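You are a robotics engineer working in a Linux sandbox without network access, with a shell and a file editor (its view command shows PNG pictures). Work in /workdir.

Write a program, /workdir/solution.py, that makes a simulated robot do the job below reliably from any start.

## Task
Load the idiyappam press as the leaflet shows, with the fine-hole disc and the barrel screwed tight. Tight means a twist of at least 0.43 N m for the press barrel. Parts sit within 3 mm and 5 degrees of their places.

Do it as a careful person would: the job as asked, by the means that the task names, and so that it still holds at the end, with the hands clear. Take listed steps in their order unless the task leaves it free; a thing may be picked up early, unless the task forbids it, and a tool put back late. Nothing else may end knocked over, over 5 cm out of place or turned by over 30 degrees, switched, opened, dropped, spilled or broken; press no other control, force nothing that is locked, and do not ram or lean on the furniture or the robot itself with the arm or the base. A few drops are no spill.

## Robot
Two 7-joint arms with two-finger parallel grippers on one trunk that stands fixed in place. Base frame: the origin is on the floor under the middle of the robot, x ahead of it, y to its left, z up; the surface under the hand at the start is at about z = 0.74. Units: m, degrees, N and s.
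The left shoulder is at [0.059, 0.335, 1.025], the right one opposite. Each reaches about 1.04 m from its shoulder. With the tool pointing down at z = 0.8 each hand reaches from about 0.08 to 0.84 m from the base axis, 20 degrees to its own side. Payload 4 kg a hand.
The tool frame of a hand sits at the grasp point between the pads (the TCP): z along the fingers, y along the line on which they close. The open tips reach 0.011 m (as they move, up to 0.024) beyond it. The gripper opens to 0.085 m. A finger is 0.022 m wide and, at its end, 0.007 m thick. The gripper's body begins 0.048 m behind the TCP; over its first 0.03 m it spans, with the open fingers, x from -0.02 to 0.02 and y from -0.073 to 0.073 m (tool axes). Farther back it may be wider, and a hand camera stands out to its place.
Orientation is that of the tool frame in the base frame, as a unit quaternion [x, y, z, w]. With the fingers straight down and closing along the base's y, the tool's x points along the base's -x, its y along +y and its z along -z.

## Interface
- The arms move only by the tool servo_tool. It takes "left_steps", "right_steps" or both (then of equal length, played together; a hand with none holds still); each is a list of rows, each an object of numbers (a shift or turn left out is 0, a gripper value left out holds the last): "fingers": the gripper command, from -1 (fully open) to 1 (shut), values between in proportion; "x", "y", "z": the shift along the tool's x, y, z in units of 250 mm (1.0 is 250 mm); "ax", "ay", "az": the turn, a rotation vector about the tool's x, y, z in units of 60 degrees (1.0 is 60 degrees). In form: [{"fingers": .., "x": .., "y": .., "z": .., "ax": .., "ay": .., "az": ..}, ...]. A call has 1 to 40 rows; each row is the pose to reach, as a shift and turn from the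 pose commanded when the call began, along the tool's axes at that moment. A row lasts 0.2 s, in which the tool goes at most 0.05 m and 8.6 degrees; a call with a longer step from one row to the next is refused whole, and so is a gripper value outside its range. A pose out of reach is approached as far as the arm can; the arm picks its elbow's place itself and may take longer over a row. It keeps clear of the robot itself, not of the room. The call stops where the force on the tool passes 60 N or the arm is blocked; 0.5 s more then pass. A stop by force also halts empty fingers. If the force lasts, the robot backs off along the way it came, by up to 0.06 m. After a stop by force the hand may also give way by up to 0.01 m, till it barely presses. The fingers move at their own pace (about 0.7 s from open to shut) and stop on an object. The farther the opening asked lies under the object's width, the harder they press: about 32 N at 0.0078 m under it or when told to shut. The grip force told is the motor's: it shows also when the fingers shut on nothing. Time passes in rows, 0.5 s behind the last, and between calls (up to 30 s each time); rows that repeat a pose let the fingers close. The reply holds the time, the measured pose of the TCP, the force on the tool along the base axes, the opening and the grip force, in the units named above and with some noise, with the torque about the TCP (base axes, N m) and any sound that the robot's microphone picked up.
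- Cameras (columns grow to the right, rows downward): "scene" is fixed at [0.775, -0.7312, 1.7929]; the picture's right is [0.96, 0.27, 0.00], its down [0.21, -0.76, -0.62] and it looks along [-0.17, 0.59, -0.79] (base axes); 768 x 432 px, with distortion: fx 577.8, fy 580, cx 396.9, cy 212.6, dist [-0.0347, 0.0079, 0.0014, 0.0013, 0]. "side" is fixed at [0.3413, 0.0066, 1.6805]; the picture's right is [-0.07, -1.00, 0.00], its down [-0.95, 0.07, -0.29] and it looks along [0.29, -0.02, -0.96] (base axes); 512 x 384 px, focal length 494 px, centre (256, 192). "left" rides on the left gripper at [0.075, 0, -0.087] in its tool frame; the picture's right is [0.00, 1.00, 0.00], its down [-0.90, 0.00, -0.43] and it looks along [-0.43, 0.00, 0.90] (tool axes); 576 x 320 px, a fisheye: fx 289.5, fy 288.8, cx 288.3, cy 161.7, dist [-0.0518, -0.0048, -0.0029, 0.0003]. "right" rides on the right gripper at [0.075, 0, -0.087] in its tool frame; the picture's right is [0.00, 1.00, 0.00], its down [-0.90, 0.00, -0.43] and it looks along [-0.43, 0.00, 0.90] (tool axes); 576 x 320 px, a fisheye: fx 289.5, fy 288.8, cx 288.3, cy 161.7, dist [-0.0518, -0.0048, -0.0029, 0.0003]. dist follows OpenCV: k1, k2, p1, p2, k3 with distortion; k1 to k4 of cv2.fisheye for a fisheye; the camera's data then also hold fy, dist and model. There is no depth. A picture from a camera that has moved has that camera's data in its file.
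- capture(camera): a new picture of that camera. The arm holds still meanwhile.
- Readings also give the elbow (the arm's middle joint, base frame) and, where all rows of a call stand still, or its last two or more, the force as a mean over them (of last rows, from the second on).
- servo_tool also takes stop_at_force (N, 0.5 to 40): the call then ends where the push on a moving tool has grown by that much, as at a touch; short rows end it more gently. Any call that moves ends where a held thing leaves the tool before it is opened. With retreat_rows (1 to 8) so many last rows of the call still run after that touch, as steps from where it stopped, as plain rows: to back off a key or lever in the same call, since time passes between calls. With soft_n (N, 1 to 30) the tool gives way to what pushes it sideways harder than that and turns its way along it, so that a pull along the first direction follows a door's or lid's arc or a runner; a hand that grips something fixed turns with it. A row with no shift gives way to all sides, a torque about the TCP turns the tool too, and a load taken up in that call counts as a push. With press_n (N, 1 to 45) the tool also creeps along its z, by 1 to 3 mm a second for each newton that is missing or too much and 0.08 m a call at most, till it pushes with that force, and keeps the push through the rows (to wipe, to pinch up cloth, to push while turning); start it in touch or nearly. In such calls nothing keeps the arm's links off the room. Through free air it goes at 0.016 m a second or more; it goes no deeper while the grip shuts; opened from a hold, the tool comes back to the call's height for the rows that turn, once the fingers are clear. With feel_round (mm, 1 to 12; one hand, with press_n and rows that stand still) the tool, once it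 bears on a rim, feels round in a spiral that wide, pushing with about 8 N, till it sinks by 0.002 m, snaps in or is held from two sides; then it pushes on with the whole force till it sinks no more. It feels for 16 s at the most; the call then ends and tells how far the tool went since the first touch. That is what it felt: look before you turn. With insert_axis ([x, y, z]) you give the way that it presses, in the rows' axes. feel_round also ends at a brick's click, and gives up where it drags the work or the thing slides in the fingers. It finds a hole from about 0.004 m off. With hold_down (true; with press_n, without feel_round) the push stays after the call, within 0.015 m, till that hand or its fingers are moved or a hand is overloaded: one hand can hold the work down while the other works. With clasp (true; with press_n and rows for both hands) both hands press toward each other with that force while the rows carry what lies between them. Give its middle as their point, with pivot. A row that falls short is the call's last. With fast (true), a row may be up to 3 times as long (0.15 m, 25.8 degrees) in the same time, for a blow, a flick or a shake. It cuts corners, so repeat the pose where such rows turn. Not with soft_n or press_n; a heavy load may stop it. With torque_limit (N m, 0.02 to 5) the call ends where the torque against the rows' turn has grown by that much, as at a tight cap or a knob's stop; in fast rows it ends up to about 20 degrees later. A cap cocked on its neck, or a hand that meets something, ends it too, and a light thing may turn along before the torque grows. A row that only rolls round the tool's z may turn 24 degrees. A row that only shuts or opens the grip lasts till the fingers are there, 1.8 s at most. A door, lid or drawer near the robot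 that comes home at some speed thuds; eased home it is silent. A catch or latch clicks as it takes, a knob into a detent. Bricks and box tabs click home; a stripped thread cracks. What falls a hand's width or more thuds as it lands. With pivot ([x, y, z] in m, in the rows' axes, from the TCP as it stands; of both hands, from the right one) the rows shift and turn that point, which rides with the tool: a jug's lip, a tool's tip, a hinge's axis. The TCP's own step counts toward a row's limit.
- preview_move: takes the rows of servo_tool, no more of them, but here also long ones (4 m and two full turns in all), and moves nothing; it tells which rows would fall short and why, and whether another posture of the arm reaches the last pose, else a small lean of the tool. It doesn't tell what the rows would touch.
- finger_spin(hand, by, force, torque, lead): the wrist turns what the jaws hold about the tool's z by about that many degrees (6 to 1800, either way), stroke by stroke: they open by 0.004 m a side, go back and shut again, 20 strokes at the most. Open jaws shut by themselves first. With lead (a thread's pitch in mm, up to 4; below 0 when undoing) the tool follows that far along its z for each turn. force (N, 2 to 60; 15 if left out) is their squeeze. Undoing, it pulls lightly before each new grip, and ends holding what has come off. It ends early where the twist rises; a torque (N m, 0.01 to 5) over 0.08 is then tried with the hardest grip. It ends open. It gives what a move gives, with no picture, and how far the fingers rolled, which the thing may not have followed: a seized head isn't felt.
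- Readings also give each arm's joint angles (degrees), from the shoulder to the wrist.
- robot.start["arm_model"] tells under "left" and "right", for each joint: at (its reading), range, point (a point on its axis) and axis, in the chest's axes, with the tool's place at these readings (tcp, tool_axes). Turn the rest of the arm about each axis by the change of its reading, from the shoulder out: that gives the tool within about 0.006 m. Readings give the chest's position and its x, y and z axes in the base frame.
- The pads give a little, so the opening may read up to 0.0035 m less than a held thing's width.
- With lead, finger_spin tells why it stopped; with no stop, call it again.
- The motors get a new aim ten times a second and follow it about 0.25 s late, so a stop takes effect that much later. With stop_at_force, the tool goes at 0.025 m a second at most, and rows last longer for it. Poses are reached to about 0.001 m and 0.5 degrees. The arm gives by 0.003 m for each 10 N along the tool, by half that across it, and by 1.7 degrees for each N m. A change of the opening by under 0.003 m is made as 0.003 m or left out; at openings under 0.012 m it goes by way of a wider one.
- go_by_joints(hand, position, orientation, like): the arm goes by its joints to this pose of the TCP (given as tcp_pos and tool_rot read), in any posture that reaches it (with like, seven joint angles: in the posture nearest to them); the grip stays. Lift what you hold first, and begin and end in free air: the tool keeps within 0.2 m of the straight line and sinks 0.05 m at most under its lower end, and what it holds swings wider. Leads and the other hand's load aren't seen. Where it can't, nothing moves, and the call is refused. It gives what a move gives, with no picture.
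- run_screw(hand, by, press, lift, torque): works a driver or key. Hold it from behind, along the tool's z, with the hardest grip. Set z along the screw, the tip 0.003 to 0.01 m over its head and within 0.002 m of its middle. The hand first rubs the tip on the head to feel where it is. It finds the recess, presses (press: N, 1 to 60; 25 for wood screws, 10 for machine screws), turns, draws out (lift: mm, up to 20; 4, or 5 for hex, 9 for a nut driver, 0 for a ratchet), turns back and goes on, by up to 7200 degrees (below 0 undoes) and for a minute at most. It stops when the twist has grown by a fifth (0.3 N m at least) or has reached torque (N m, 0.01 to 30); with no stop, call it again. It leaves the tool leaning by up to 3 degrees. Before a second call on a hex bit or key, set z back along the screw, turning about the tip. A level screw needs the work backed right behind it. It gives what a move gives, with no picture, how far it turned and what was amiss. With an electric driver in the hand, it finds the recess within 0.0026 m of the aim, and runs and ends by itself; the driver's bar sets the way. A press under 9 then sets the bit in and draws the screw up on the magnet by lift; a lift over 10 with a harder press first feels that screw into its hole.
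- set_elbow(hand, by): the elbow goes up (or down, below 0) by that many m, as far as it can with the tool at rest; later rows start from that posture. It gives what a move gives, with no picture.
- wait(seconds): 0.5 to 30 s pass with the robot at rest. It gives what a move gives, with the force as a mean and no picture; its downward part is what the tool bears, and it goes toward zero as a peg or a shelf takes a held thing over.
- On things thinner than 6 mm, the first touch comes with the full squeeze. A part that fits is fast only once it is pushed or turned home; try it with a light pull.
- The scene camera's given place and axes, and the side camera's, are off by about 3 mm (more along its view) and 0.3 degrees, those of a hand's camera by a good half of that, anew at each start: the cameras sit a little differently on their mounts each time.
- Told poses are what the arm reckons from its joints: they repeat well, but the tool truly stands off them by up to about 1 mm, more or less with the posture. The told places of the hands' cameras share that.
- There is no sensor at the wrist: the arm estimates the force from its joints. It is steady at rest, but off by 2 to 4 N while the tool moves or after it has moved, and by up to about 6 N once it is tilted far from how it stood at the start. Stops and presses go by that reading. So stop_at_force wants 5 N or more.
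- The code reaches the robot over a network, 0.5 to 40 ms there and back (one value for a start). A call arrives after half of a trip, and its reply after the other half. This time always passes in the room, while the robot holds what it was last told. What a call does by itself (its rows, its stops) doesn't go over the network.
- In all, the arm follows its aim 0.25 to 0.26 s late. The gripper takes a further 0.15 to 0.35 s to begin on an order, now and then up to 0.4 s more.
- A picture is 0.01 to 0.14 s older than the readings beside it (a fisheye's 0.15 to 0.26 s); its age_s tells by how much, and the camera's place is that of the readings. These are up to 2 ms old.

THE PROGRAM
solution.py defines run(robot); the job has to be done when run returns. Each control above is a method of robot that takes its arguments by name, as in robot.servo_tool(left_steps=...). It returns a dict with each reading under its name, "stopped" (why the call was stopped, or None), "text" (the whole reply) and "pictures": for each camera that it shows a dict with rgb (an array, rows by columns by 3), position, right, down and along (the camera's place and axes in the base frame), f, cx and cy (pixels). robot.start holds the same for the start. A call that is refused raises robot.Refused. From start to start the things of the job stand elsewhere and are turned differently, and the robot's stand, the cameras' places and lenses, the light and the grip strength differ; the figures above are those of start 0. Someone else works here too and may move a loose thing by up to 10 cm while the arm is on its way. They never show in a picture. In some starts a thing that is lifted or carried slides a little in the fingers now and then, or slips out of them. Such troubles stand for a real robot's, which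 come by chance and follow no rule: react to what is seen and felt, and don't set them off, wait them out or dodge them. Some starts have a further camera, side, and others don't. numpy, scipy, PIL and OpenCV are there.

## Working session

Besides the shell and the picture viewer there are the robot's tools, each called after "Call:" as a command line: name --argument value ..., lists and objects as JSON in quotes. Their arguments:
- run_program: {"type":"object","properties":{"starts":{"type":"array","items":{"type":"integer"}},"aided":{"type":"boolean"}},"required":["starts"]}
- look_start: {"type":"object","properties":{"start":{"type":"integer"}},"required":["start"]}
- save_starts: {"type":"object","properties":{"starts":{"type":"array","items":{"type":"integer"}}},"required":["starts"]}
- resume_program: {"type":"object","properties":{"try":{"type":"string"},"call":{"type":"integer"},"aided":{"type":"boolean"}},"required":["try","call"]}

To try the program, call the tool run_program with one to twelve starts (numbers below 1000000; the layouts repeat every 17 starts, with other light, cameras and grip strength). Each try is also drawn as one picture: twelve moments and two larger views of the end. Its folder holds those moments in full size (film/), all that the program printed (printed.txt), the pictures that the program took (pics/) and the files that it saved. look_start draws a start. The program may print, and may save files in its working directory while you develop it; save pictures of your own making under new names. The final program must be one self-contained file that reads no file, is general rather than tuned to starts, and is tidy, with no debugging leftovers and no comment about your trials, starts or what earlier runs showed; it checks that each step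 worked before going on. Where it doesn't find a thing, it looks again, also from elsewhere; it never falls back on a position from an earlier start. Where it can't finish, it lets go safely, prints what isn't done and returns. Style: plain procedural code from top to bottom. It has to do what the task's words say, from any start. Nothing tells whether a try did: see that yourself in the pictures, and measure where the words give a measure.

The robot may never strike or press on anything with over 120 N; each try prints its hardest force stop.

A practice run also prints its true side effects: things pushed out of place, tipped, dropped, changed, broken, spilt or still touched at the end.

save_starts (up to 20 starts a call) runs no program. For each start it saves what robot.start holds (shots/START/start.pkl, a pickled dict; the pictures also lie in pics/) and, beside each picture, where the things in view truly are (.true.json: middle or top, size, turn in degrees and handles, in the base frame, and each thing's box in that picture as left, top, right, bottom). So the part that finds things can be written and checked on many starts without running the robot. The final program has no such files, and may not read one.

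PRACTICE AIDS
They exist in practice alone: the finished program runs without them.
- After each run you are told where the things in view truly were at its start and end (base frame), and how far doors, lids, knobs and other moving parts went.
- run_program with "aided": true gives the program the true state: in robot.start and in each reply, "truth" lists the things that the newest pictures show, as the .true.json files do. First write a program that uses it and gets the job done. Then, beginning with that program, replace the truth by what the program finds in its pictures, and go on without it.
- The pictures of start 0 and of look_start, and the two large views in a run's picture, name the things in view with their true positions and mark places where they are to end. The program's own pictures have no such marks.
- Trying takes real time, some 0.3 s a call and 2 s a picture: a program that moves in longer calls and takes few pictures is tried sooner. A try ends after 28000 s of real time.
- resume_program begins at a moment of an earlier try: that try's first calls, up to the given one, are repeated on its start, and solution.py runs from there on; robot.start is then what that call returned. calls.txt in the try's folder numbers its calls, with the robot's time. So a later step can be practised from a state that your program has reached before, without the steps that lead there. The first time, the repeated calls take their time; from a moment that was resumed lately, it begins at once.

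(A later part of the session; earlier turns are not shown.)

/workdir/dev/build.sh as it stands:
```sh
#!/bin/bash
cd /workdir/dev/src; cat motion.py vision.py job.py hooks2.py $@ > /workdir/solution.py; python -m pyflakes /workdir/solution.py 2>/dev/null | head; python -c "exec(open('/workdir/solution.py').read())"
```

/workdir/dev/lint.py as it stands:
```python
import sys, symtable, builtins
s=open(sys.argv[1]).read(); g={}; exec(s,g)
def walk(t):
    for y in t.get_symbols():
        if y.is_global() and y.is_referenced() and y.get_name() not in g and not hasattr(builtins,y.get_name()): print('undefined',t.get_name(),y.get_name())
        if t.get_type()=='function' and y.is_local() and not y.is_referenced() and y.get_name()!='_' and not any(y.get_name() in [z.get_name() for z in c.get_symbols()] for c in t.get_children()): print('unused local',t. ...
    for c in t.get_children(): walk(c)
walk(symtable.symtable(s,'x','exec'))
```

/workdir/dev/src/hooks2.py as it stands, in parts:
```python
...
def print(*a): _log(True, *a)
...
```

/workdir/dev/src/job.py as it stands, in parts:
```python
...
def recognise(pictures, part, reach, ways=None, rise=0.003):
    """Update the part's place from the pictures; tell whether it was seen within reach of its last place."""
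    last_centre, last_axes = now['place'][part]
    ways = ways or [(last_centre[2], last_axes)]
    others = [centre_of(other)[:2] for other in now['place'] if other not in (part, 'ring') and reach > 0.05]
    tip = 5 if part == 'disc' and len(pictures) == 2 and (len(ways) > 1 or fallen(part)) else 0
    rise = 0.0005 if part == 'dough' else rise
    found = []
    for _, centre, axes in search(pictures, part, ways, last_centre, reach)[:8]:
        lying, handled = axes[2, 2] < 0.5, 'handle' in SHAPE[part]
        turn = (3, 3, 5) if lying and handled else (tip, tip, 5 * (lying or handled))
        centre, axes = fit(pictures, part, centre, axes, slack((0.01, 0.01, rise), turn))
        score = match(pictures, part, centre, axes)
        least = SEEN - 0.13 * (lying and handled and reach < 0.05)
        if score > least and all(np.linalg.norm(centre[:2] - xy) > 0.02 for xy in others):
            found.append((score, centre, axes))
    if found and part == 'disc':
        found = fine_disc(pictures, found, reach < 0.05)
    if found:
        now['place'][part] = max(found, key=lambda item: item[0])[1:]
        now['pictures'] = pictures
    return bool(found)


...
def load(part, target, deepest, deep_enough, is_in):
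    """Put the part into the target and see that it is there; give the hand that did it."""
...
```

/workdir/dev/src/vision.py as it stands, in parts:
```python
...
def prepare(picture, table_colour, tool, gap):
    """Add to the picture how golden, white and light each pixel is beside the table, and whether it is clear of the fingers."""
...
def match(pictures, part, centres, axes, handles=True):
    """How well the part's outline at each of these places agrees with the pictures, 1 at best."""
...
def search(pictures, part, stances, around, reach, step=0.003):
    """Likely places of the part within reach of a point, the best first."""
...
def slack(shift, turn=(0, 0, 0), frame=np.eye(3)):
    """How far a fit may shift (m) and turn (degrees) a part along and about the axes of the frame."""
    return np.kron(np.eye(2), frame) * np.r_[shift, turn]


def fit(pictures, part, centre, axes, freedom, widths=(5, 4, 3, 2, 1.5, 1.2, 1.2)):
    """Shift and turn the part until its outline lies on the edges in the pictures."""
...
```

```bash
cd /workdir; grep -E "SEEN|PIC" runs/074_start1109/full.txt | tail -32 | cut -c1-200; grep -E "SEEN" runs/074_start1112/full.txt | sed -n 5,24p | cut -c1-200
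python - <<'E'
import pickle,cv2,numpy as np
D=pickle.load(open('/workdir/runs/074_start1109/data.pkl','rb'))
ims=[cv2.imdecode(D[i]['png'],1) for i in (29,30,31,32)]
cv2.imwrite('/workdir/dev/tmp.png',np.vstack([np.hstack(ims[:2]),np.hstack(ims[2:])]))
E
```

```text
PIC 21 call 68 view<find<set_ring<drops
SEEN 21 ring 0.015 [ 0.451  -0.0002  0.7444] err [ 0.   0.8 -6.6] foot err [0.  0.8] yaw err 0.0 tilt 0.0/0 m 0.99 find<set_ring<drops
PIC 22 call 71 view<find<pick<drops
SEEN 22 ring 0.015 [0.4508 0.0003 0.7452] err [-0.2  1.3 -5.8] foot err [-0.2  1.3] yaw err 0.0 tilt 0.0/0 m 1.00 find<pick<drops
PIC 23 call 74 pick<drops
SEEN 23 ring 0.008 [ 0.4511 -0.0003  0.7477] err [ 0.1  0.7 -3.3] foot err [0.1 0.7] yaw err 0.0 tilt 0.0/0 m 0.96 pick<drops
PIC 24 call 78 still_held<still_held<take_hold<pick
PIC 25 call 80 still_held<still_held<shift_held<carry
PIC 26 call 82 still_held<still_held<shift_held<carry
PIC 27 call 84 still_held<still_held<shift_held<carry
PIC 28 call 86 still_held<still_held<shift_held<carry
PIC 29 call 88 still_held<still_held<shift_held<carry
PIC 30 call 95 view<find<drops
UNSEEN 30 ring 0.015 [0.5794 0.0245 0.751 ] err [-1.6  0.5 -6. ] foot err [-1.6  0.5] yaw err 0.0 tilt 0.0/12 m 0.86 find<drops
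PIC 31 call 97 hunt<find<drops
PIC 32 call 99 hunt<find<drops
SEEN 32 ring 0.14 [0.5811 0.0246 0.7476] err [ 0.1  0.6 -9.4] foot err [0.1 0.6] yaw err 0.0 tilt 0.0/12 m 0.90 hunt<find<drops
PIC 33 call 101 view<find<drops
UNSEEN 33 ring 0.015 [0.5811 0.0246 0.7476] err [ 0.1  0.6 -9.4] foot err [0.1 0.6] yaw err 0.0 tilt 0.0/12 m 0.88 find<drops
PIC 34 call 103 hunt<find<drops
PIC 35 call 105 hunt<find<drops
SEEN 35 ring 0.14 [0.5813 0.0249 0.7472] err [ 0.3  0.9 -9.8] foot err [0.3 0.9] yaw err 0.0 tilt 0.0/12 m 0.93 hunt<find<drops
PIC 36 call 107 view<find<drops
UNSEEN 36 ring 0.015 [0.5813 0.0249 0.7472] err [ 0.3  0.9 -9.8] foot err [0.3 0.9] yaw err 0.0 tilt 0.0/12 m 0.81 find<drops
PIC 37 call 109 hunt<find<drops
PIC 38 call 111 hunt<find<drops
SEEN 38 ring 0.14 [0.5797 0.0247 0.7467] err [ -1.3   0.7 -10.3] foot err [-1.3  0.7] yaw err 0.0 tilt 0.0/12 m 0.92 hunt<find<drops
PIC 39 call 113 view<find<drops
UNSEEN 39 ring 0.015 [0.5797 0.0247 0.7467] err [ -1.3   0.7 -10.3] foot err [-1.3  0.7] yaw err 0.0 tilt 0.0/12 m 0.89 find<drops
PIC 40 call 115 hunt<find<drops
PIC 41 call 117 hunt<find<drops
SEEN 41 ring 0.14 [0.5814 0.0241 0.7465] err [  0.4   0.1 -10.5] foot err [0.4 0.1] yaw err 0.0 tilt 0.0/12 m 0.91 hunt<find<drops
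SEEN 3 disc 0.45 [0.556  0.1858 0.7601] err [ 0.  -1.2  3.1] foot err [ 0.  -1.2] yaw err 0.0 tilt 0.0/0 m 1.00 survey
SEEN 4 ring 0.015 [ 0.5771 -0.0341  0.745 ] err [ 0.1  2.9 -6. ] foot err [0.1 2.9] yaw err -0.0 tilt 0.0/0 m 1.00 find<pick<drops
UNSEEN 5 ring 0.008 [ 0.5771 -0.0341  0.745 ] err [-56.9  35.9  -6. ] foot err [-56.9  35.9] yaw err -0.0 tilt 0.0/0 m 0.53 pick<drops
SEEN 7 ring 0.14 [ 0.6557 -0.0802  0.7433] err [ 2.7  0.8 -7.7] foot err [2.7 0.8] yaw err -0.0 tilt 0.0/0 m 1.00 hunt<pick<drops
SEEN 8 ring 0.015 [ 0.6551 -0.0809  0.7418] err [ 2.1  0.1 -9.2] foot err [2.1 0.1] yaw err -0.0 tilt 0.0/0 m 1.00 find<pick<drops
SEEN 9 ring 0.008 [ 0.6548 -0.0815  0.747 ] err [ 1.8 -0.5 -4. ] foot err [ 1.8 -0.5] yaw err -0.0 tilt 0.0/0 m 0.93 pick<drops
UNSEEN 16 ring 0.015 [0.5911 0.0487 0.751 ] err [ 0.1  1.7 -6. ] foot err [0.1 1.7] yaw err -0.0 tilt 0.0/13 m 0.77 find<drops
SEEN 18 ring 0.14 [0.5928 0.0498 0.7491] err [ 1.8  2.8 -7.9] foot err [1.8 2.8] yaw err -0.0 tilt 0.0/13 m 0.89 hunt<find<drops
UNSEEN 19 ring 0.015 [0.5928 0.0498 0.7491] err [ 1.8  2.8 -7.9] foot err [1.8 2.8] yaw err -0.0 tilt 0.0/13 m 0.84 find<drops
SEEN 21 ring 0.14 [0.5928 0.0505 0.7502] err [ 1.8  3.5 -6.8] foot err [1.8 3.5] yaw err -0.0 tilt 0.0/13 m 0.90 hunt<find<drops
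SEEN 22 ring 0.015 [0.593  0.0452 0.7413] err [  2.   -1.8 -15.7] foot err [ 2.  -1.8] yaw err -0.0 tilt 0.0/13 m 0.68 find<drops
SEEN 23 ring 0.015 [0.593  0.0505 0.7473] err [ 2.   3.5 -9.7] foot err [2.  3.5] yaw err -0.0 tilt 0.0/13 m 1.00 find<pick<set_ring<drops
SEEN 24 ring 0.008 [0.5923 0.0499 0.7525] err [ 1.3  2.9 -4.5] foot err [1.3 2.9] yaw err -0.0 tilt 0.0/13 m 0.84 pick<set_ring<drops
SEEN 27 ring 0.015 [0.6111 0.0414 0.7468] err [ 2.1  3.4 -4.2] foot err [2.1 3.4] yaw err -0.0 tilt 0.0/0 m 0.97 find<set_ring<drops
SEEN 28 ring 0.015 [0.6108 0.0388 0.7493] err [ 1.8  0.8 -1.7] foot err [1.8 0.8] yaw err -0.0 tilt 0.0/0 m 1.00 find<pick<set_ring<drops
SEEN 29 ring 0.008 [0.6112 0.0384 0.7503] err [ 2.2  0.4 -0.7] foot err [2.2 0.4] yaw err -0.0 tilt 0.0/0 m 0.99 pick<set_ring<drops
SEEN 36 ring 0.015 [0.4518 0.0009 0.7495] err [ 2.8  0.9 -1.5] foot err [2.8 0.9] yaw err -0.0 tilt 0.0/0 m 1.00 find<set_ring<drops
SEEN 37 ring 0.015 [ 0.4507 -0.0019  0.7494] err [ 1.7 -1.9 -1.6] foot err [ 1.7 -1.9] yaw err -0.0 tilt 0.0/0 m 1.00 find<pick<drops
SEEN 38 ring 0.008 [ 0.4508 -0.0027  0.7493] err [ 1.8 -2.7 -1.7] foot err [ 1.8 -2.7] yaw err -0.0 tilt 0.0/0 m 0.99 pick<drops
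SEEN 43 ring 0.015 [ 0.4914 -0.1084  0.7502] err [ 1.4 -0.4 -0.8] foot err [ 1.4 -0.4] yaw err -0.0 tilt 0.0/0 m 0.97 find<drops
```

View /workdir/dev/tmp.png

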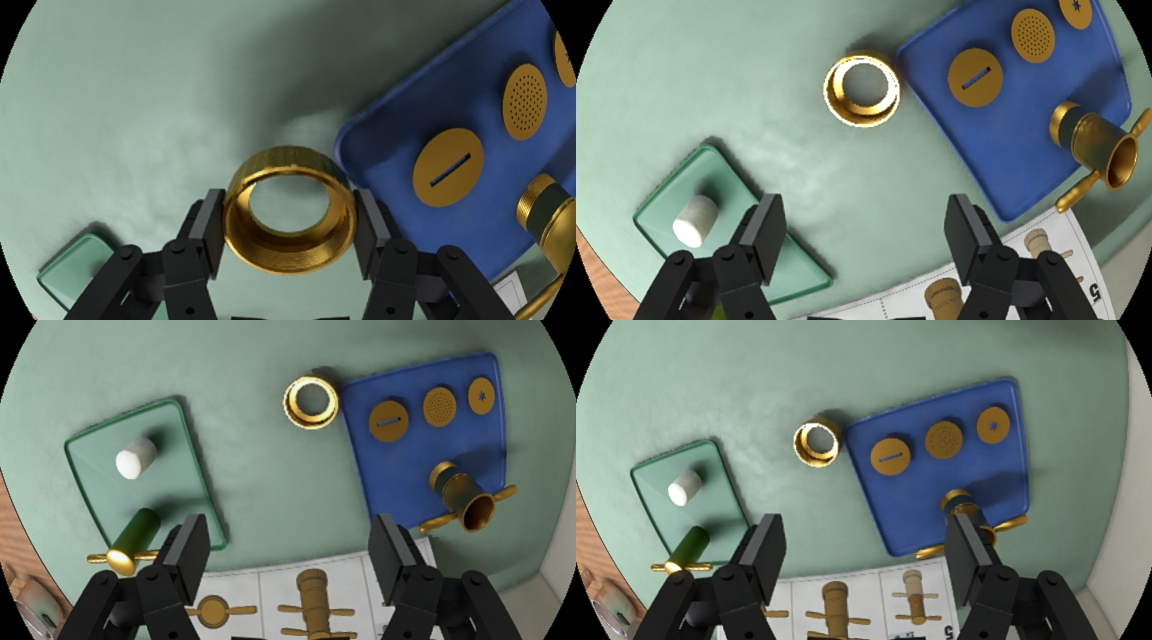

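```bash
cd /workdir; cat > dev/t_ringfit.py <<'E'
import pickle,cv2,numpy as np,sys
src=''.join(open('/workdir/dev/src/%s.py'%n).read() for n in ('motion','vision','job'))
exec(src)
np.set_printoptions(suppress=True,precision=4,linewidth=200)
def pic(d):
    p=dict(d); p['rgb']=cv2.imdecode(d['png'],1)[:,:,::-1]
    return prepare(p,d['T'],d['pose'],d['gap'])
for run,ids in (('074_start1109',(30,33,36,39,21,22)),('074_start1112',(16,19,22,23,27,28))):
    D=pickle.load(open('/workdir/runs/%s/data.pkl'%run,'rb'))
    for i in ids:
        p=pic(D[i]); st=pickle.loads(D[i]['state']); c0,a0=st['place']['ring']; t=D[i]['all_truth']['ring']
        s=search([p],'ring',[(c0[2],a0)],c0,0.015)
        out=[]
        for sc,c,a in s[:1]:
            out.append('search %.2f %s'%(sc,np.round((c-t['centre'])*1e3,1)))
            for rise,tip in ((0.003,0),(0.0,0),(0.001,0),(0.003,5),(0.001,5)):
                c1,a1=fit([p],'ring',c,a,slack((0.01,0.01,rise),(tip,tip,0)))
                out.append('| %.2f %s %.0f'%(match([p],'ring',c1,a1),np.round((c1-t['centre'])*1e3,1),np.degrees(np.arccos(min(1,a1[2,2])))))
        print(run[-4:],i,t['tilt'],*out)
E
python dev/t_ringfit.py
```

```text
1109 30 12 search 0.86 [-1.6  0.5 -6. ] | 0.67 [  1.3  -2.2 -17. ] 0 | 0.82 [-0.1 -1.1 -6. ] 0 | 0.81 [ 0.2 -1.4 -7.6] 0 | 0.68 [  1.4  -2.4 -17.3] 5 | 0.86 [ 0.2 -1.5 -7.5] 5
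1109 33 12 search 0.88 [ 0.1  0.6 -9.4] | 0.49 [  2.2  -2.  -18.9] 0 | 0.77 [ 0.8 -1.  -9.4] 0 | 0.70 [  1.   -1.3 -10.7] 0 | 0.44 [  2.2  -2.3 -18.6] 4 | 0.73 [  1.2  -1.4 -10.7] 5
1109 36 12 search 0.81 [-2.7  0.9 -9.8] | 0.52 [  1.3  -1.9 -19.2] 0 | 0.84 [-0.7 -0.7 -9.8] 0 | 0.78 [ -0.2  -1.1 -11.5] 0 | 0.63 [  0.9  -2.  -18.5] 4 | 0.81 [ -0.2  -1.2 -11.7] 4
1109 39 12 search 0.89 [ -1.3   0.7 -10.3] | 0.63 [  1.4  -2.3 -19.1] 0 | 0.84 [ -0.2  -0.9 -10.3] 0 | 0.81 [  0.1  -1.3 -11.8] 0 | 0.63 [  1.5  -2.6 -19.2] 5 | 0.86 [  0.3  -1.5 -12. ] 5
1109 21 0 search 1.00 [-1.  1.  0.] | 0.99 [ 0.   0.8 -6.6] 0 | 1.00 [-0.4  0.7  0. ] 0 | 1.00 [-0.4  0.8 -1. ] 0 | 0.98 [-0.4  0.8 -6.4] 1 | 1.00 [-0.5  0.9 -1.4] 3
1109 22 0 search 1.00 [0.  0.8 0. ] | 1.00 [-0.2  1.3 -5.8] 0 | 1.00 [-0.6  1.1  0. ] 0 | 1.00 [-0.7  1.2 -0.8] 0 | 0.99 [-0.2  1.4 -5.5] 3 | 1.00 [-0.9  1.3 -1.1] 2
1112 16 13 search 0.82 [ 3.1 -1.3 -6. ] | 0.67 [  3.3  -4.  -16.7] 0 | 0.67 [ 2.7 -2.5 -6. ] 0 | 0.71 [ 2.7 -2.7 -7.3] 0 | 0.71 [  3.   -4.1 -16.4] 6 | 0.87 [ 2.2 -1.9 -7.7] 5
1112 19 13 search 0.84 [ 1.8  2.8 -7.9] | 0.68 [  1.7  -1.3 -16.1] 0 | 0.81 [ 1.5  0.3 -7.9] 0 | 0.80 [ 1.5  0.1 -9.6] 0 | 0.76 [  1.8  -1.2 -15.5] 4 | 0.84 [ 1.7  0.1 -9.8] 3
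1112 22 13 search 0.86 [ 1.8  3.5 -6.8] | 0.68 [  2.   -1.8 -15.7] 0 | 0.83 [ 1.8  0.3 -6.8] 0 | 0.80 [ 1.7 -0.2 -8.5] 0 | 0.78 [  2.   -1.3 -14.6] 2 | 0.80 [ 1.7  0.9 -8.1] 5
1112 23 13 search 1.00 [  2.    4.2 -15.7] | 1.00 [ 2.   3.5 -9.7] 0 | 1.00 [  2.    3.9 -15.7] 0 | 1.00 [  2.    3.9 -14.5] 0 | 1.00 [ 1.5  3.4 -9.4] 5 | 1.00 [  1.6   3.8 -14.6] 4
1112 27 0 search 0.38 [-3.5  4.3  0. ] | 0.97 [ 2.1  3.4 -4.2] 0 | 0.98 [1.6 2.9 0. ] 0 | 0.99 [ 1.8  3.  -1. ] 0 | 0.96 [ 1.8  3.2 -3.3] 1 | 0.97 [ 1.7  2.8 -0.8] 2
1112 28 0 search 0.99 [ 2.1  3.4 -4.2] | 1.00 [ 1.8  0.8 -1.7] 0 | 1.00 [ 1.8  1.3 -4.2] 0 | 1.00 [ 1.8  1.1 -3. ] 0 | 1.00 [ 1.6  0.8 -1.6] 2 | 1.00 [ 1.6  1.1 -2.9] 2
```

```bash
cd /workdir/dev/src; cp job.py job_074.py
python - <<'E'
s=open('job.py').read()
def rep(a,b):
    global s
    assert s.count(a)==1,(a,s.count(a)); s=s.replace(a,b)
rep("    rise = 0.0005 if part == 'dough' else rise\n","    if part == 'dough' or (part == 'ring' and len(pictures) == 1):\n        rise = min(rise, 0.0005)\n")
open('job.py','w').write(s)
E
diff job_074.py job.py; cd /workdir; dev/build.sh exp_ring.py
```

```text
85c85,86
<     rise = 0.0005 if part == 'dough' else rise
---
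>     if part == 'dough' or (part == 'ring' and len(pictures) == 1):
>         rise = min(rise, 0.0005)
```

Call:
run_program --starts '[1109,1114,1115,1116,1117,1118]' --aided true

```text
start 1109: the program ran to its end; ended at 233 s after 226 calls; force stops 0; side effects: none; picture: runs/075_start1109/film.png
truly, at the start (base frame, m): press ring middle [0.645, 0.004, 0.751], turned -89.0 degrees; fine-hole disc middle [0.602, 0.178, 0.757], turned -80.0 degrees; dough roll middle [0.603, -0.19, 0.77], turned -88.0 degrees; press plunger middle [0.704, -0.226, 0.795], turned -88.0 degrees; press barrel middle [0.705, 0.195, 0.791], turned -80.0 degrees; star disc middle [0.59, 0.247, 0.757], turned -80.0 degrees; green tray middle [0.659, -0.228, 0.745], turned -88.0 degrees; slot disc middle [0.614, 0.109, 0.757], turned -80.0 degrees; blue tray middle [0.656, 0.187, 0.748], turned -80.0 degrees
truly, at the end (base frame, m): press ring middle [0.452, 0.002, 0.751], turned -92.0 degrees; fine-hole disc middle [0.602, 0.178, 0.757], turned -80.0 degrees; dough roll middle [0.603, -0.19, 0.77], turned -88.0 degrees; press plunger middle [0.704, -0.226, 0.795], turned -88.0 degrees; press barrel middle [0.705, 0.195, 0.791], turned -80.0 degrees; star disc middle [0.59, 0.247, 0.757], turned -80.0 degrees; green tray middle [0.659, -0.228, 0.745], turned -88.0 degrees; blue tray middle [0.656, 0.187, 0.748], turned -80.0 degrees; slot disc middle [0.614, 0.109, 0.757], turned -80.0 degrees
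 close l yaw 50 True Fz 0.5 dz 0.5
DROPPED by green tray 1 mm [0.597, -0.12, 0.762] 0
 close r yaw -130 True Fz 0.2 dz 0.9
 tray moved 0 mm
 close l yaw 30 True Fz 1.0 dz 0.0
DROPPED by blue tray 23 mm [0.538, 0.089, 0.757] 13
 close l yaw 10 True Fz 2.4 dz 0.4
 tray moved 0 mm
 close l yaw 30 True Fz 0.4 dz 0.9
DROPPED by blue tray 44 mm [0.52, 0.075, 0.751] 0
 close l yaw 30 True Fz 3.0 dz 0.8
 tray moved 0 mm
 close l yaw 30 True Fz 0.2 dz 0.4
DROPPED by blue tray 8 mm [0.574, 0.041, 0.758] 15
 close l yaw 60 True Fz 0.4 dz 0.1
 tray moved 0 mm
The press is loaded.
END 233 s, 226 calls, 72 pictures

start 1114: the program ran to its end; ended at 242 s after 233 calls; force stops 0; side effects: none; picture: runs/075_start1114/film.png
truly, at the start (base frame, m): press ring middle [0.652, 0.045, 0.751], turned -77.0 degrees; fine-hole disc middle [0.608, 0.253, 0.757], turned -86.0 degrees; dough roll middle [0.612, -0.15, 0.77], turned -102.0 degrees; press plunger middle [0.702, -0.209, 0.795], turned -102.0 degrees; press barrel middle [0.712, 0.261, 0.791], turned -86.0 degrees; slot disc middle [0.613, 0.183, 0.757], turned -86.0 degrees; star disc middle [0.602, 0.323, 0.757], turned -86.0 degrees; green tray middle [0.658, -0.2, 0.745], turned -102.0 degrees; blue tray middle [0.662, 0.257, 0.748], turned -86.0 degrees
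truly, at the end (base frame, m): press ring middle [0.451, 0.001, 0.751], turned -68.0 degrees; fine-hole disc middle [0.608, 0.253, 0.757], turned -86.0 degrees; dough roll middle [0.612, -0.15, 0.77], turned -102.0 degrees; press plunger middle [0.702, -0.209, 0.795], turned -102.0 degrees; press barrel middle [0.712, 0.261, 0.791], turned -86.0 degrees; star disc middle [0.602, 0.323, 0.757], turned -86.0 degrees; slot disc middle [0.613, 0.183, 0.757], turned -86.0 degrees; blue tray middle [0.662, 0.257, 0.748], turned -86.0 degrees; green tray middle [0.658, -0.2, 0.745], turned -102.0 degrees
 close l yaw 30 True Fz 0.8 dz 0.0
DROPPED by blue tray 15 mm [0.545, 0.127, 0.757] 14
 close l yaw 30 True Fz 1.5 dz -0.0
 tray moved 0 mm
 close l yaw 30 True Fz 0.3 dz 0.5
DROPPED by green tray 12 mm [0.537, -0.171, 0.758] 16
 close r yaw -30 True Fz -1.5 dz -0.3
 tray moved 0 mm
 close r yaw -30 True Fz 0.1 dz 0.9
DROPPED by green tray 33 mm [0.519, -0.167, 0.751] 0
 close r yaw -10 True Fz -0.3 dz -0.6
 tray moved 0 mm
 close l yaw 30 True Fz 2.0 dz 1.1
DROPPED by green tray 27 mm [0.612, -0.048, 0.756] 11
 close r yaw -100 True Fz 0.2 dz -0.1
 tray moved 0 mm
The press is loaded.
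END 242 s, 233 calls, 76 pictures

start 1115: the program ran to its end; ended at 253 s after 241 calls; force stops 0; side effects: none; picture: runs/075_start1115/film.png
truly, at the start (base frame, m): press ring middle [0.696, -0.036, 0.751], turned -84.0 degrees; fine-hole disc middle [0.658, 0.185, 0.757], turned -83.0 degrees; dough roll middle [0.668, -0.196, 0.77], turned -91.0 degrees; press plunger middle [0.767, -0.237, 0.795], turned -91.0 degrees; press barrel middle [0.762, 0.198, 0.791], turned -83.0 degrees; star disc middle [0.649, 0.254, 0.757], turned -83.0 degrees; slot disc middle [0.666, 0.115, 0.757], turned -83.0 degrees; blue tray middle [0.712, 0.192, 0.748], turned -83.0 degrees; green tray middle [0.722, -0.236, 0.745], turned -91.0 degrees
truly, at the end (base frame, m): press ring middle [0.451, 0.002, 0.751], turned -87.0 degrees; fine-hole disc middle [0.658, 0.185, 0.757], turned -83.0 degrees; dough roll middle [0.668, -0.196, 0.77], turned -91.0 degrees; press plunger middle [0.767, -0.237, 0.795], turned -91.0 degrees; press barrel middle [0.762, 0.198, 0.791], turned -83.0 degrees; star disc middle [0.649, 0.254, 0.757], turned -83.0 degrees; slot disc middle [0.666, 0.115, 0.757], turned -83.0 degrees; green tray middle [0.722, -0.236, 0.745], turned -91.0 degrees; blue tray middle [0.712, 0.192, 0.748], turned -83.0 degrees
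 close r yaw -30 True Fz -0.2 dz 0.5
!37 r shift_held<carry<drops stopped in row 5 (right hand): the held thing left the tool; the comma []
LOST 7 ring gap 0.0 {'centre': [0.695, -0.038, 0.751], 'tilt': 0}
DROPPED by blue tray 30 mm [0.695, -0.038, 0.751] 0
 close r yaw -30 True Fz -1.0 dz 0.4
 tray moved 0 mm
 close r yaw -30 True Fz -0.3 dz -0.4
DROPPED by blue tray 34 mm [0.577, 0.106, 0.751] 0
 close l yaw 10 True Fz 1.9 dz -0.4
!108 l shift_held<carry<set_ring<drops stopped in row 4 (left hand): the held thing left the tool; the comman []
LOST 32 ring gap 0.0272 {'centre': [0.578, 0.106, 0.751], 'tilt': 0}
 close l yaw 10 True Fz 2.1 dz 0.4
 tray moved 0 mm
 close l yaw 30 True Fz 2.4 dz -0.1
DROPPED by blue tray 9 mm [0.594, 0.148, 0.759] 16
 close l yaw 30 True Fz 1.4 dz 0.1
 tray moved 0 mm
 close r yaw -30 True Fz -0.2 dz -0.5
DROPPED by green tray 28 mm [0.665, -0.095, 0.751] 0
 close r yaw -90 True Fz 0.2 dz -0.1
 tray moved 0 mm
The press is loaded.
END 253 s, 241 calls, 79 pictures

start 1116: the program ran to its end; ended at 256 s after 246 calls; force stops 0; side effects: none; picture: runs/075_start1116/film.png
truly, at the start (base frame, m): press ring middle [0.661, -0.079, 0.751], turned -104.0 degrees; fine-hole disc middle [0.6, 0.117, 0.757], turned -77.0 degrees; dough roll middle [0.607, -0.247, 0.77], turned -89.0 degrees; press plunger middle [0.708, -0.285, 0.795], turned -89.0 degrees; press barrel middle [0.702, 0.141, 0.791], turned -77.0 degrees; star disc middle [0.584, 0.185, 0.757], turned -77.0 degrees; slot disc middle [0.616, 0.049, 0.757], turned -77.0 degrees; blue tray middle [0.653, 0.129, 0.748], turned -77.0 degrees; green tray middle [0.663, -0.286, 0.745], turned -89.0 degrees
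truly, at the end (base frame, m): press ring middle [0.449, -0.002, 0.751], turned -117.0 degrees; fine-hole disc middle [0.6, 0.117, 0.757], turned -77.0 degrees; dough roll middle [0.607, -0.247, 0.77], turned -89.0 degrees; press plunger middle [0.708, -0.285, 0.795], turned -89.0 degrees; press barrel middle [0.702, 0.141, 0.791], turned -77.0 degrees; star disc middle [0.584, 0.185, 0.757], turned -77.0 degrees; green tray middle [0.663, -0.286, 0.745], turned -89.0 degrees; blue tray middle [0.653, 0.129, 0.748], turned -77.0 degrees; slot disc middle [0.616, 0.049, 0.757], turned -77.0 degrees
 close r yaw -30 True Fz 2.8 dz 0.1
DROPPED by green tray 33 mm [0.616, -0.146, 0.751] 0
 close r yaw -90 True Fz 2.9 dz 0.2
 tray moved 0 mm
 close r yaw -30 True Fz 1.7 dz -0.1
DROPPED by blue tray 43 mm [0.703, -0.028, 0.751] 0
 close r yaw -60 True Fz 2.2 dz -0.7
 tray moved 0 mm
 close r yaw -30 True Fz 1.9 dz 0.2
DROPPED by blue tray 22 mm [0.528, 0.077, 0.757] 13
 close l yaw 10 True Fz 2.1 dz -0.9
 tray moved 0 mm
 close l yaw 30 True Fz 2.6 dz 0.1
DROPPED by blue tray 8 mm [0.708, 0.004, 0.758] 16
 close l yaw 30 False Fz 2.1 dz 0.3
 215.6 call 208 hunt left ring from pick<set_ring<drops
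 close l yaw 75 True Fz 4.5 dz 1.5
 tray moved 0 mm
The press is loaded.
END 256 s, 246 calls, 81 pictures

start 1117: the program ran to its end; ended at 266 s after 250 calls; force stops 0; side effects: none; picture: runs/075_start1117/film.png
truly, at the start (base frame, m): press ring middle [0.665, -0.065, 0.751], turned -92.0 degrees; fine-hole disc middle [0.602, 0.174, 0.757], turned -103.0 degrees; dough roll middle [0.582, -0.245, 0.77], turned -74.0 degrees; press plunger middle [0.689, -0.255, 0.795], turned -74.0 degrees; press barrel middle [0.705, 0.151, 0.791], turned -103.0 degrees; slot disc middle [0.587, 0.106, 0.757], turned -103.0 degrees; star disc middle [0.618, 0.243, 0.757], turned -103.0 degrees; green tray middle [0.646, -0.268, 0.745], turned -74.0 degrees; blue tray middle [0.656, 0.162, 0.748], turned -103.0 degrees
truly, at the end (base frame, m): press ring middle [0.453, 0.001, 0.751], turned -84.0 degrees; fine-hole disc middle [0.602, 0.174, 0.757], turned -103.0 degrees; dough roll middle [0.582, -0.245, 0.77], turned -74.0 degrees; press plunger middle [0.689, -0.255, 0.795], turned -74.0 degrees; press barrel middle [0.705, 0.151, 0.791], turned -103.0 degrees; star disc middle [0.618, 0.243, 0.757], turned -103.0 degrees; green tray middle [0.646, -0.268, 0.745], turned -74.0 degrees; slot disc middle [0.587, 0.106, 0.757], turned -103.0 degrees; blue tray middle [0.656, 0.162, 0.748], turned -103.0 degrees
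 close r yaw -30 True Fz 1.4 dz 0.2
DROPPED by blue tray 44 mm [0.595, 0.009, 0.751] 0
 close l yaw 60 True Fz 1.1 dz 0.1
 tray moved 0 mm
 close l yaw 30 True Fz 1.2 dz 0.0
DROPPED by green tray 40 mm [0.473, -0.195, 0.751] 0
 close r yaw -30 True Fz 0.9 dz 0.4
 tray moved 0 mm
 140.8 call 127 hunt left ring from pick<drops
 close l yaw 30 True Fz 1.2 dz 0.2
DROPPED by green tray 19 mm [0.695, -0.118, 0.757] 14
 close r yaw -90 True Fz 1.3 dz 0.3
!187 r shift_held<carry<set_ring<drops stopped in row 4 (right hand): the held thing left the tool; the comma []
LOST 56 ring gap 0.0483 {'centre': [0.652, -0.101, 0.751], 'tilt': 0}
 close r yaw -50 True Fz 2.1 dz 0.3
 tray moved 0 mm
 close l yaw 30 True Fz -0.5 dz -0.2
!234 l shift_held<carry<drops stopped in row 5 (left hand): the held thing left the tool; the comman []
LOST 71 ring gap 0.0483 {'centre': [0.492, 0.024, 0.751], 'tilt': 0}
DROPPED by blue tray 24 mm [0.492, 0.024, 0.751] 0
 close l yaw 30 True Fz 1.6 dz 0.1
 tray moved 0 mm
The press is loaded.
END 266 s, 250 calls, 80 pictures

start 1118: the program ran to its end; ended at 252 s after 242 calls; force stops 0; side effects: none; picture: runs/075_start1118/film.png
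truly, at the start (base frame, m): press ring middle [0.633, -0.03, 0.751], turned -75.0 degrees; fine-hole disc middle [0.604, 0.21, 0.757], turned -94.0 degrees; dough roll middle [0.607, -0.187, 0.77], turned -99.0 degrees; press plunger middle [0.699, -0.242, 0.795], turned -99.0 degrees; press barrel middle [0.709, 0.202, 0.791], turned -94.0 degrees; green tray middle [0.655, -0.235, 0.745], turned -99.0 degrees; slot disc middle [0.599, 0.14, 0.757], turned -94.0 degrees; star disc middle [0.61, 0.28, 0.757], turned -94.0 degrees; blue tray middle [0.659, 0.206, 0.748], turned -94.0 degrees
truly, at the end (base frame, m): press ring middle [0.448, -0.001, 0.751], turned -72.0 degrees; fine-hole disc middle [0.604, 0.21, 0.757], turned -94.0 degrees; dough roll middle [0.607, -0.187, 0.77], turned -99.0 degrees; press plunger middle [0.699, -0.242, 0.795], turned -99.0 degrees; press barrel middle [0.709, 0.202, 0.791], turned -94.0 degrees; star disc middle [0.61, 0.28, 0.757], turned -94.0 degrees; slot disc middle [0.599, 0.14, 0.757], turned -94.0 degrees; green tray middle [0.655, -0.235, 0.745], turned -99.0 degrees; blue tray middle [0.659, 0.206, 0.748], turned -94.0 degrees
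 close r yaw -30 True Fz 0.9 dz 0.5
DROPPED by blue tray 33 mm [0.505, 0.105, 0.751] 0
 close l yaw 30 True Fz 0.8 dz -0.4
 tray moved 0 mm
  81.8 call 69 hunt right ring from pick<drops
 close r yaw -30 True Fz 1.6 dz 0.1
!98 r shift_held<carry<drops stopped in row 5 (right hand): the held thing left the tool; the comma []
LOST 28 ring gap 0.0396 {'centre': [0.424, 0.007, 0.751], 'tilt': 0}
DROPPED by blue tray 21 mm [0.424, 0.009, 0.751] 0
 103.8 call 93 hunt right ring from find<drops
 close l yaw 30 True Fz 0.5 dz 0.9
 tray moved 0 mm
 close r yaw -30 True Fz 0.6 dz -0.3
DROPPED by blue tray 44 mm [0.711, 0.037, 0.751] 0
 close l yaw 70 True Fz -1.5 dz -0.4
 tray moved 0 mm
 close l yaw 30 True Fz -0.2 dz -0.4
DROPPED by blue tray 6 mm [0.674, 0.074, 0.759] 18
 close l yaw 30 True Fz 0.4 dz 0.2
 tray moved 0 mm
The press is loaded.
END 252 s, 242 calls, 80 pictures
```

```bash
cd /workdir; cp dev/final_069.py solution.py
```

```text
(no output)
```

```bash
cd /workdir/dev/src; cp job.py job_076.py; cat motion.py vision.py job.py > /workdir/solution.py; cd /workdir; cp solution.py dev/final_076.py; python dev/lint.py solution.py | grep -v "unused local"; awk 'length>135' solution.py; grep -nE "open\(|pickle|truth|import " solution.py; wc solution.py
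```

```text
7:import cv2
8:import numpy as np
9:from scipy.spatial.transform import Rotation
 1341  7633 62297 solution.py
```

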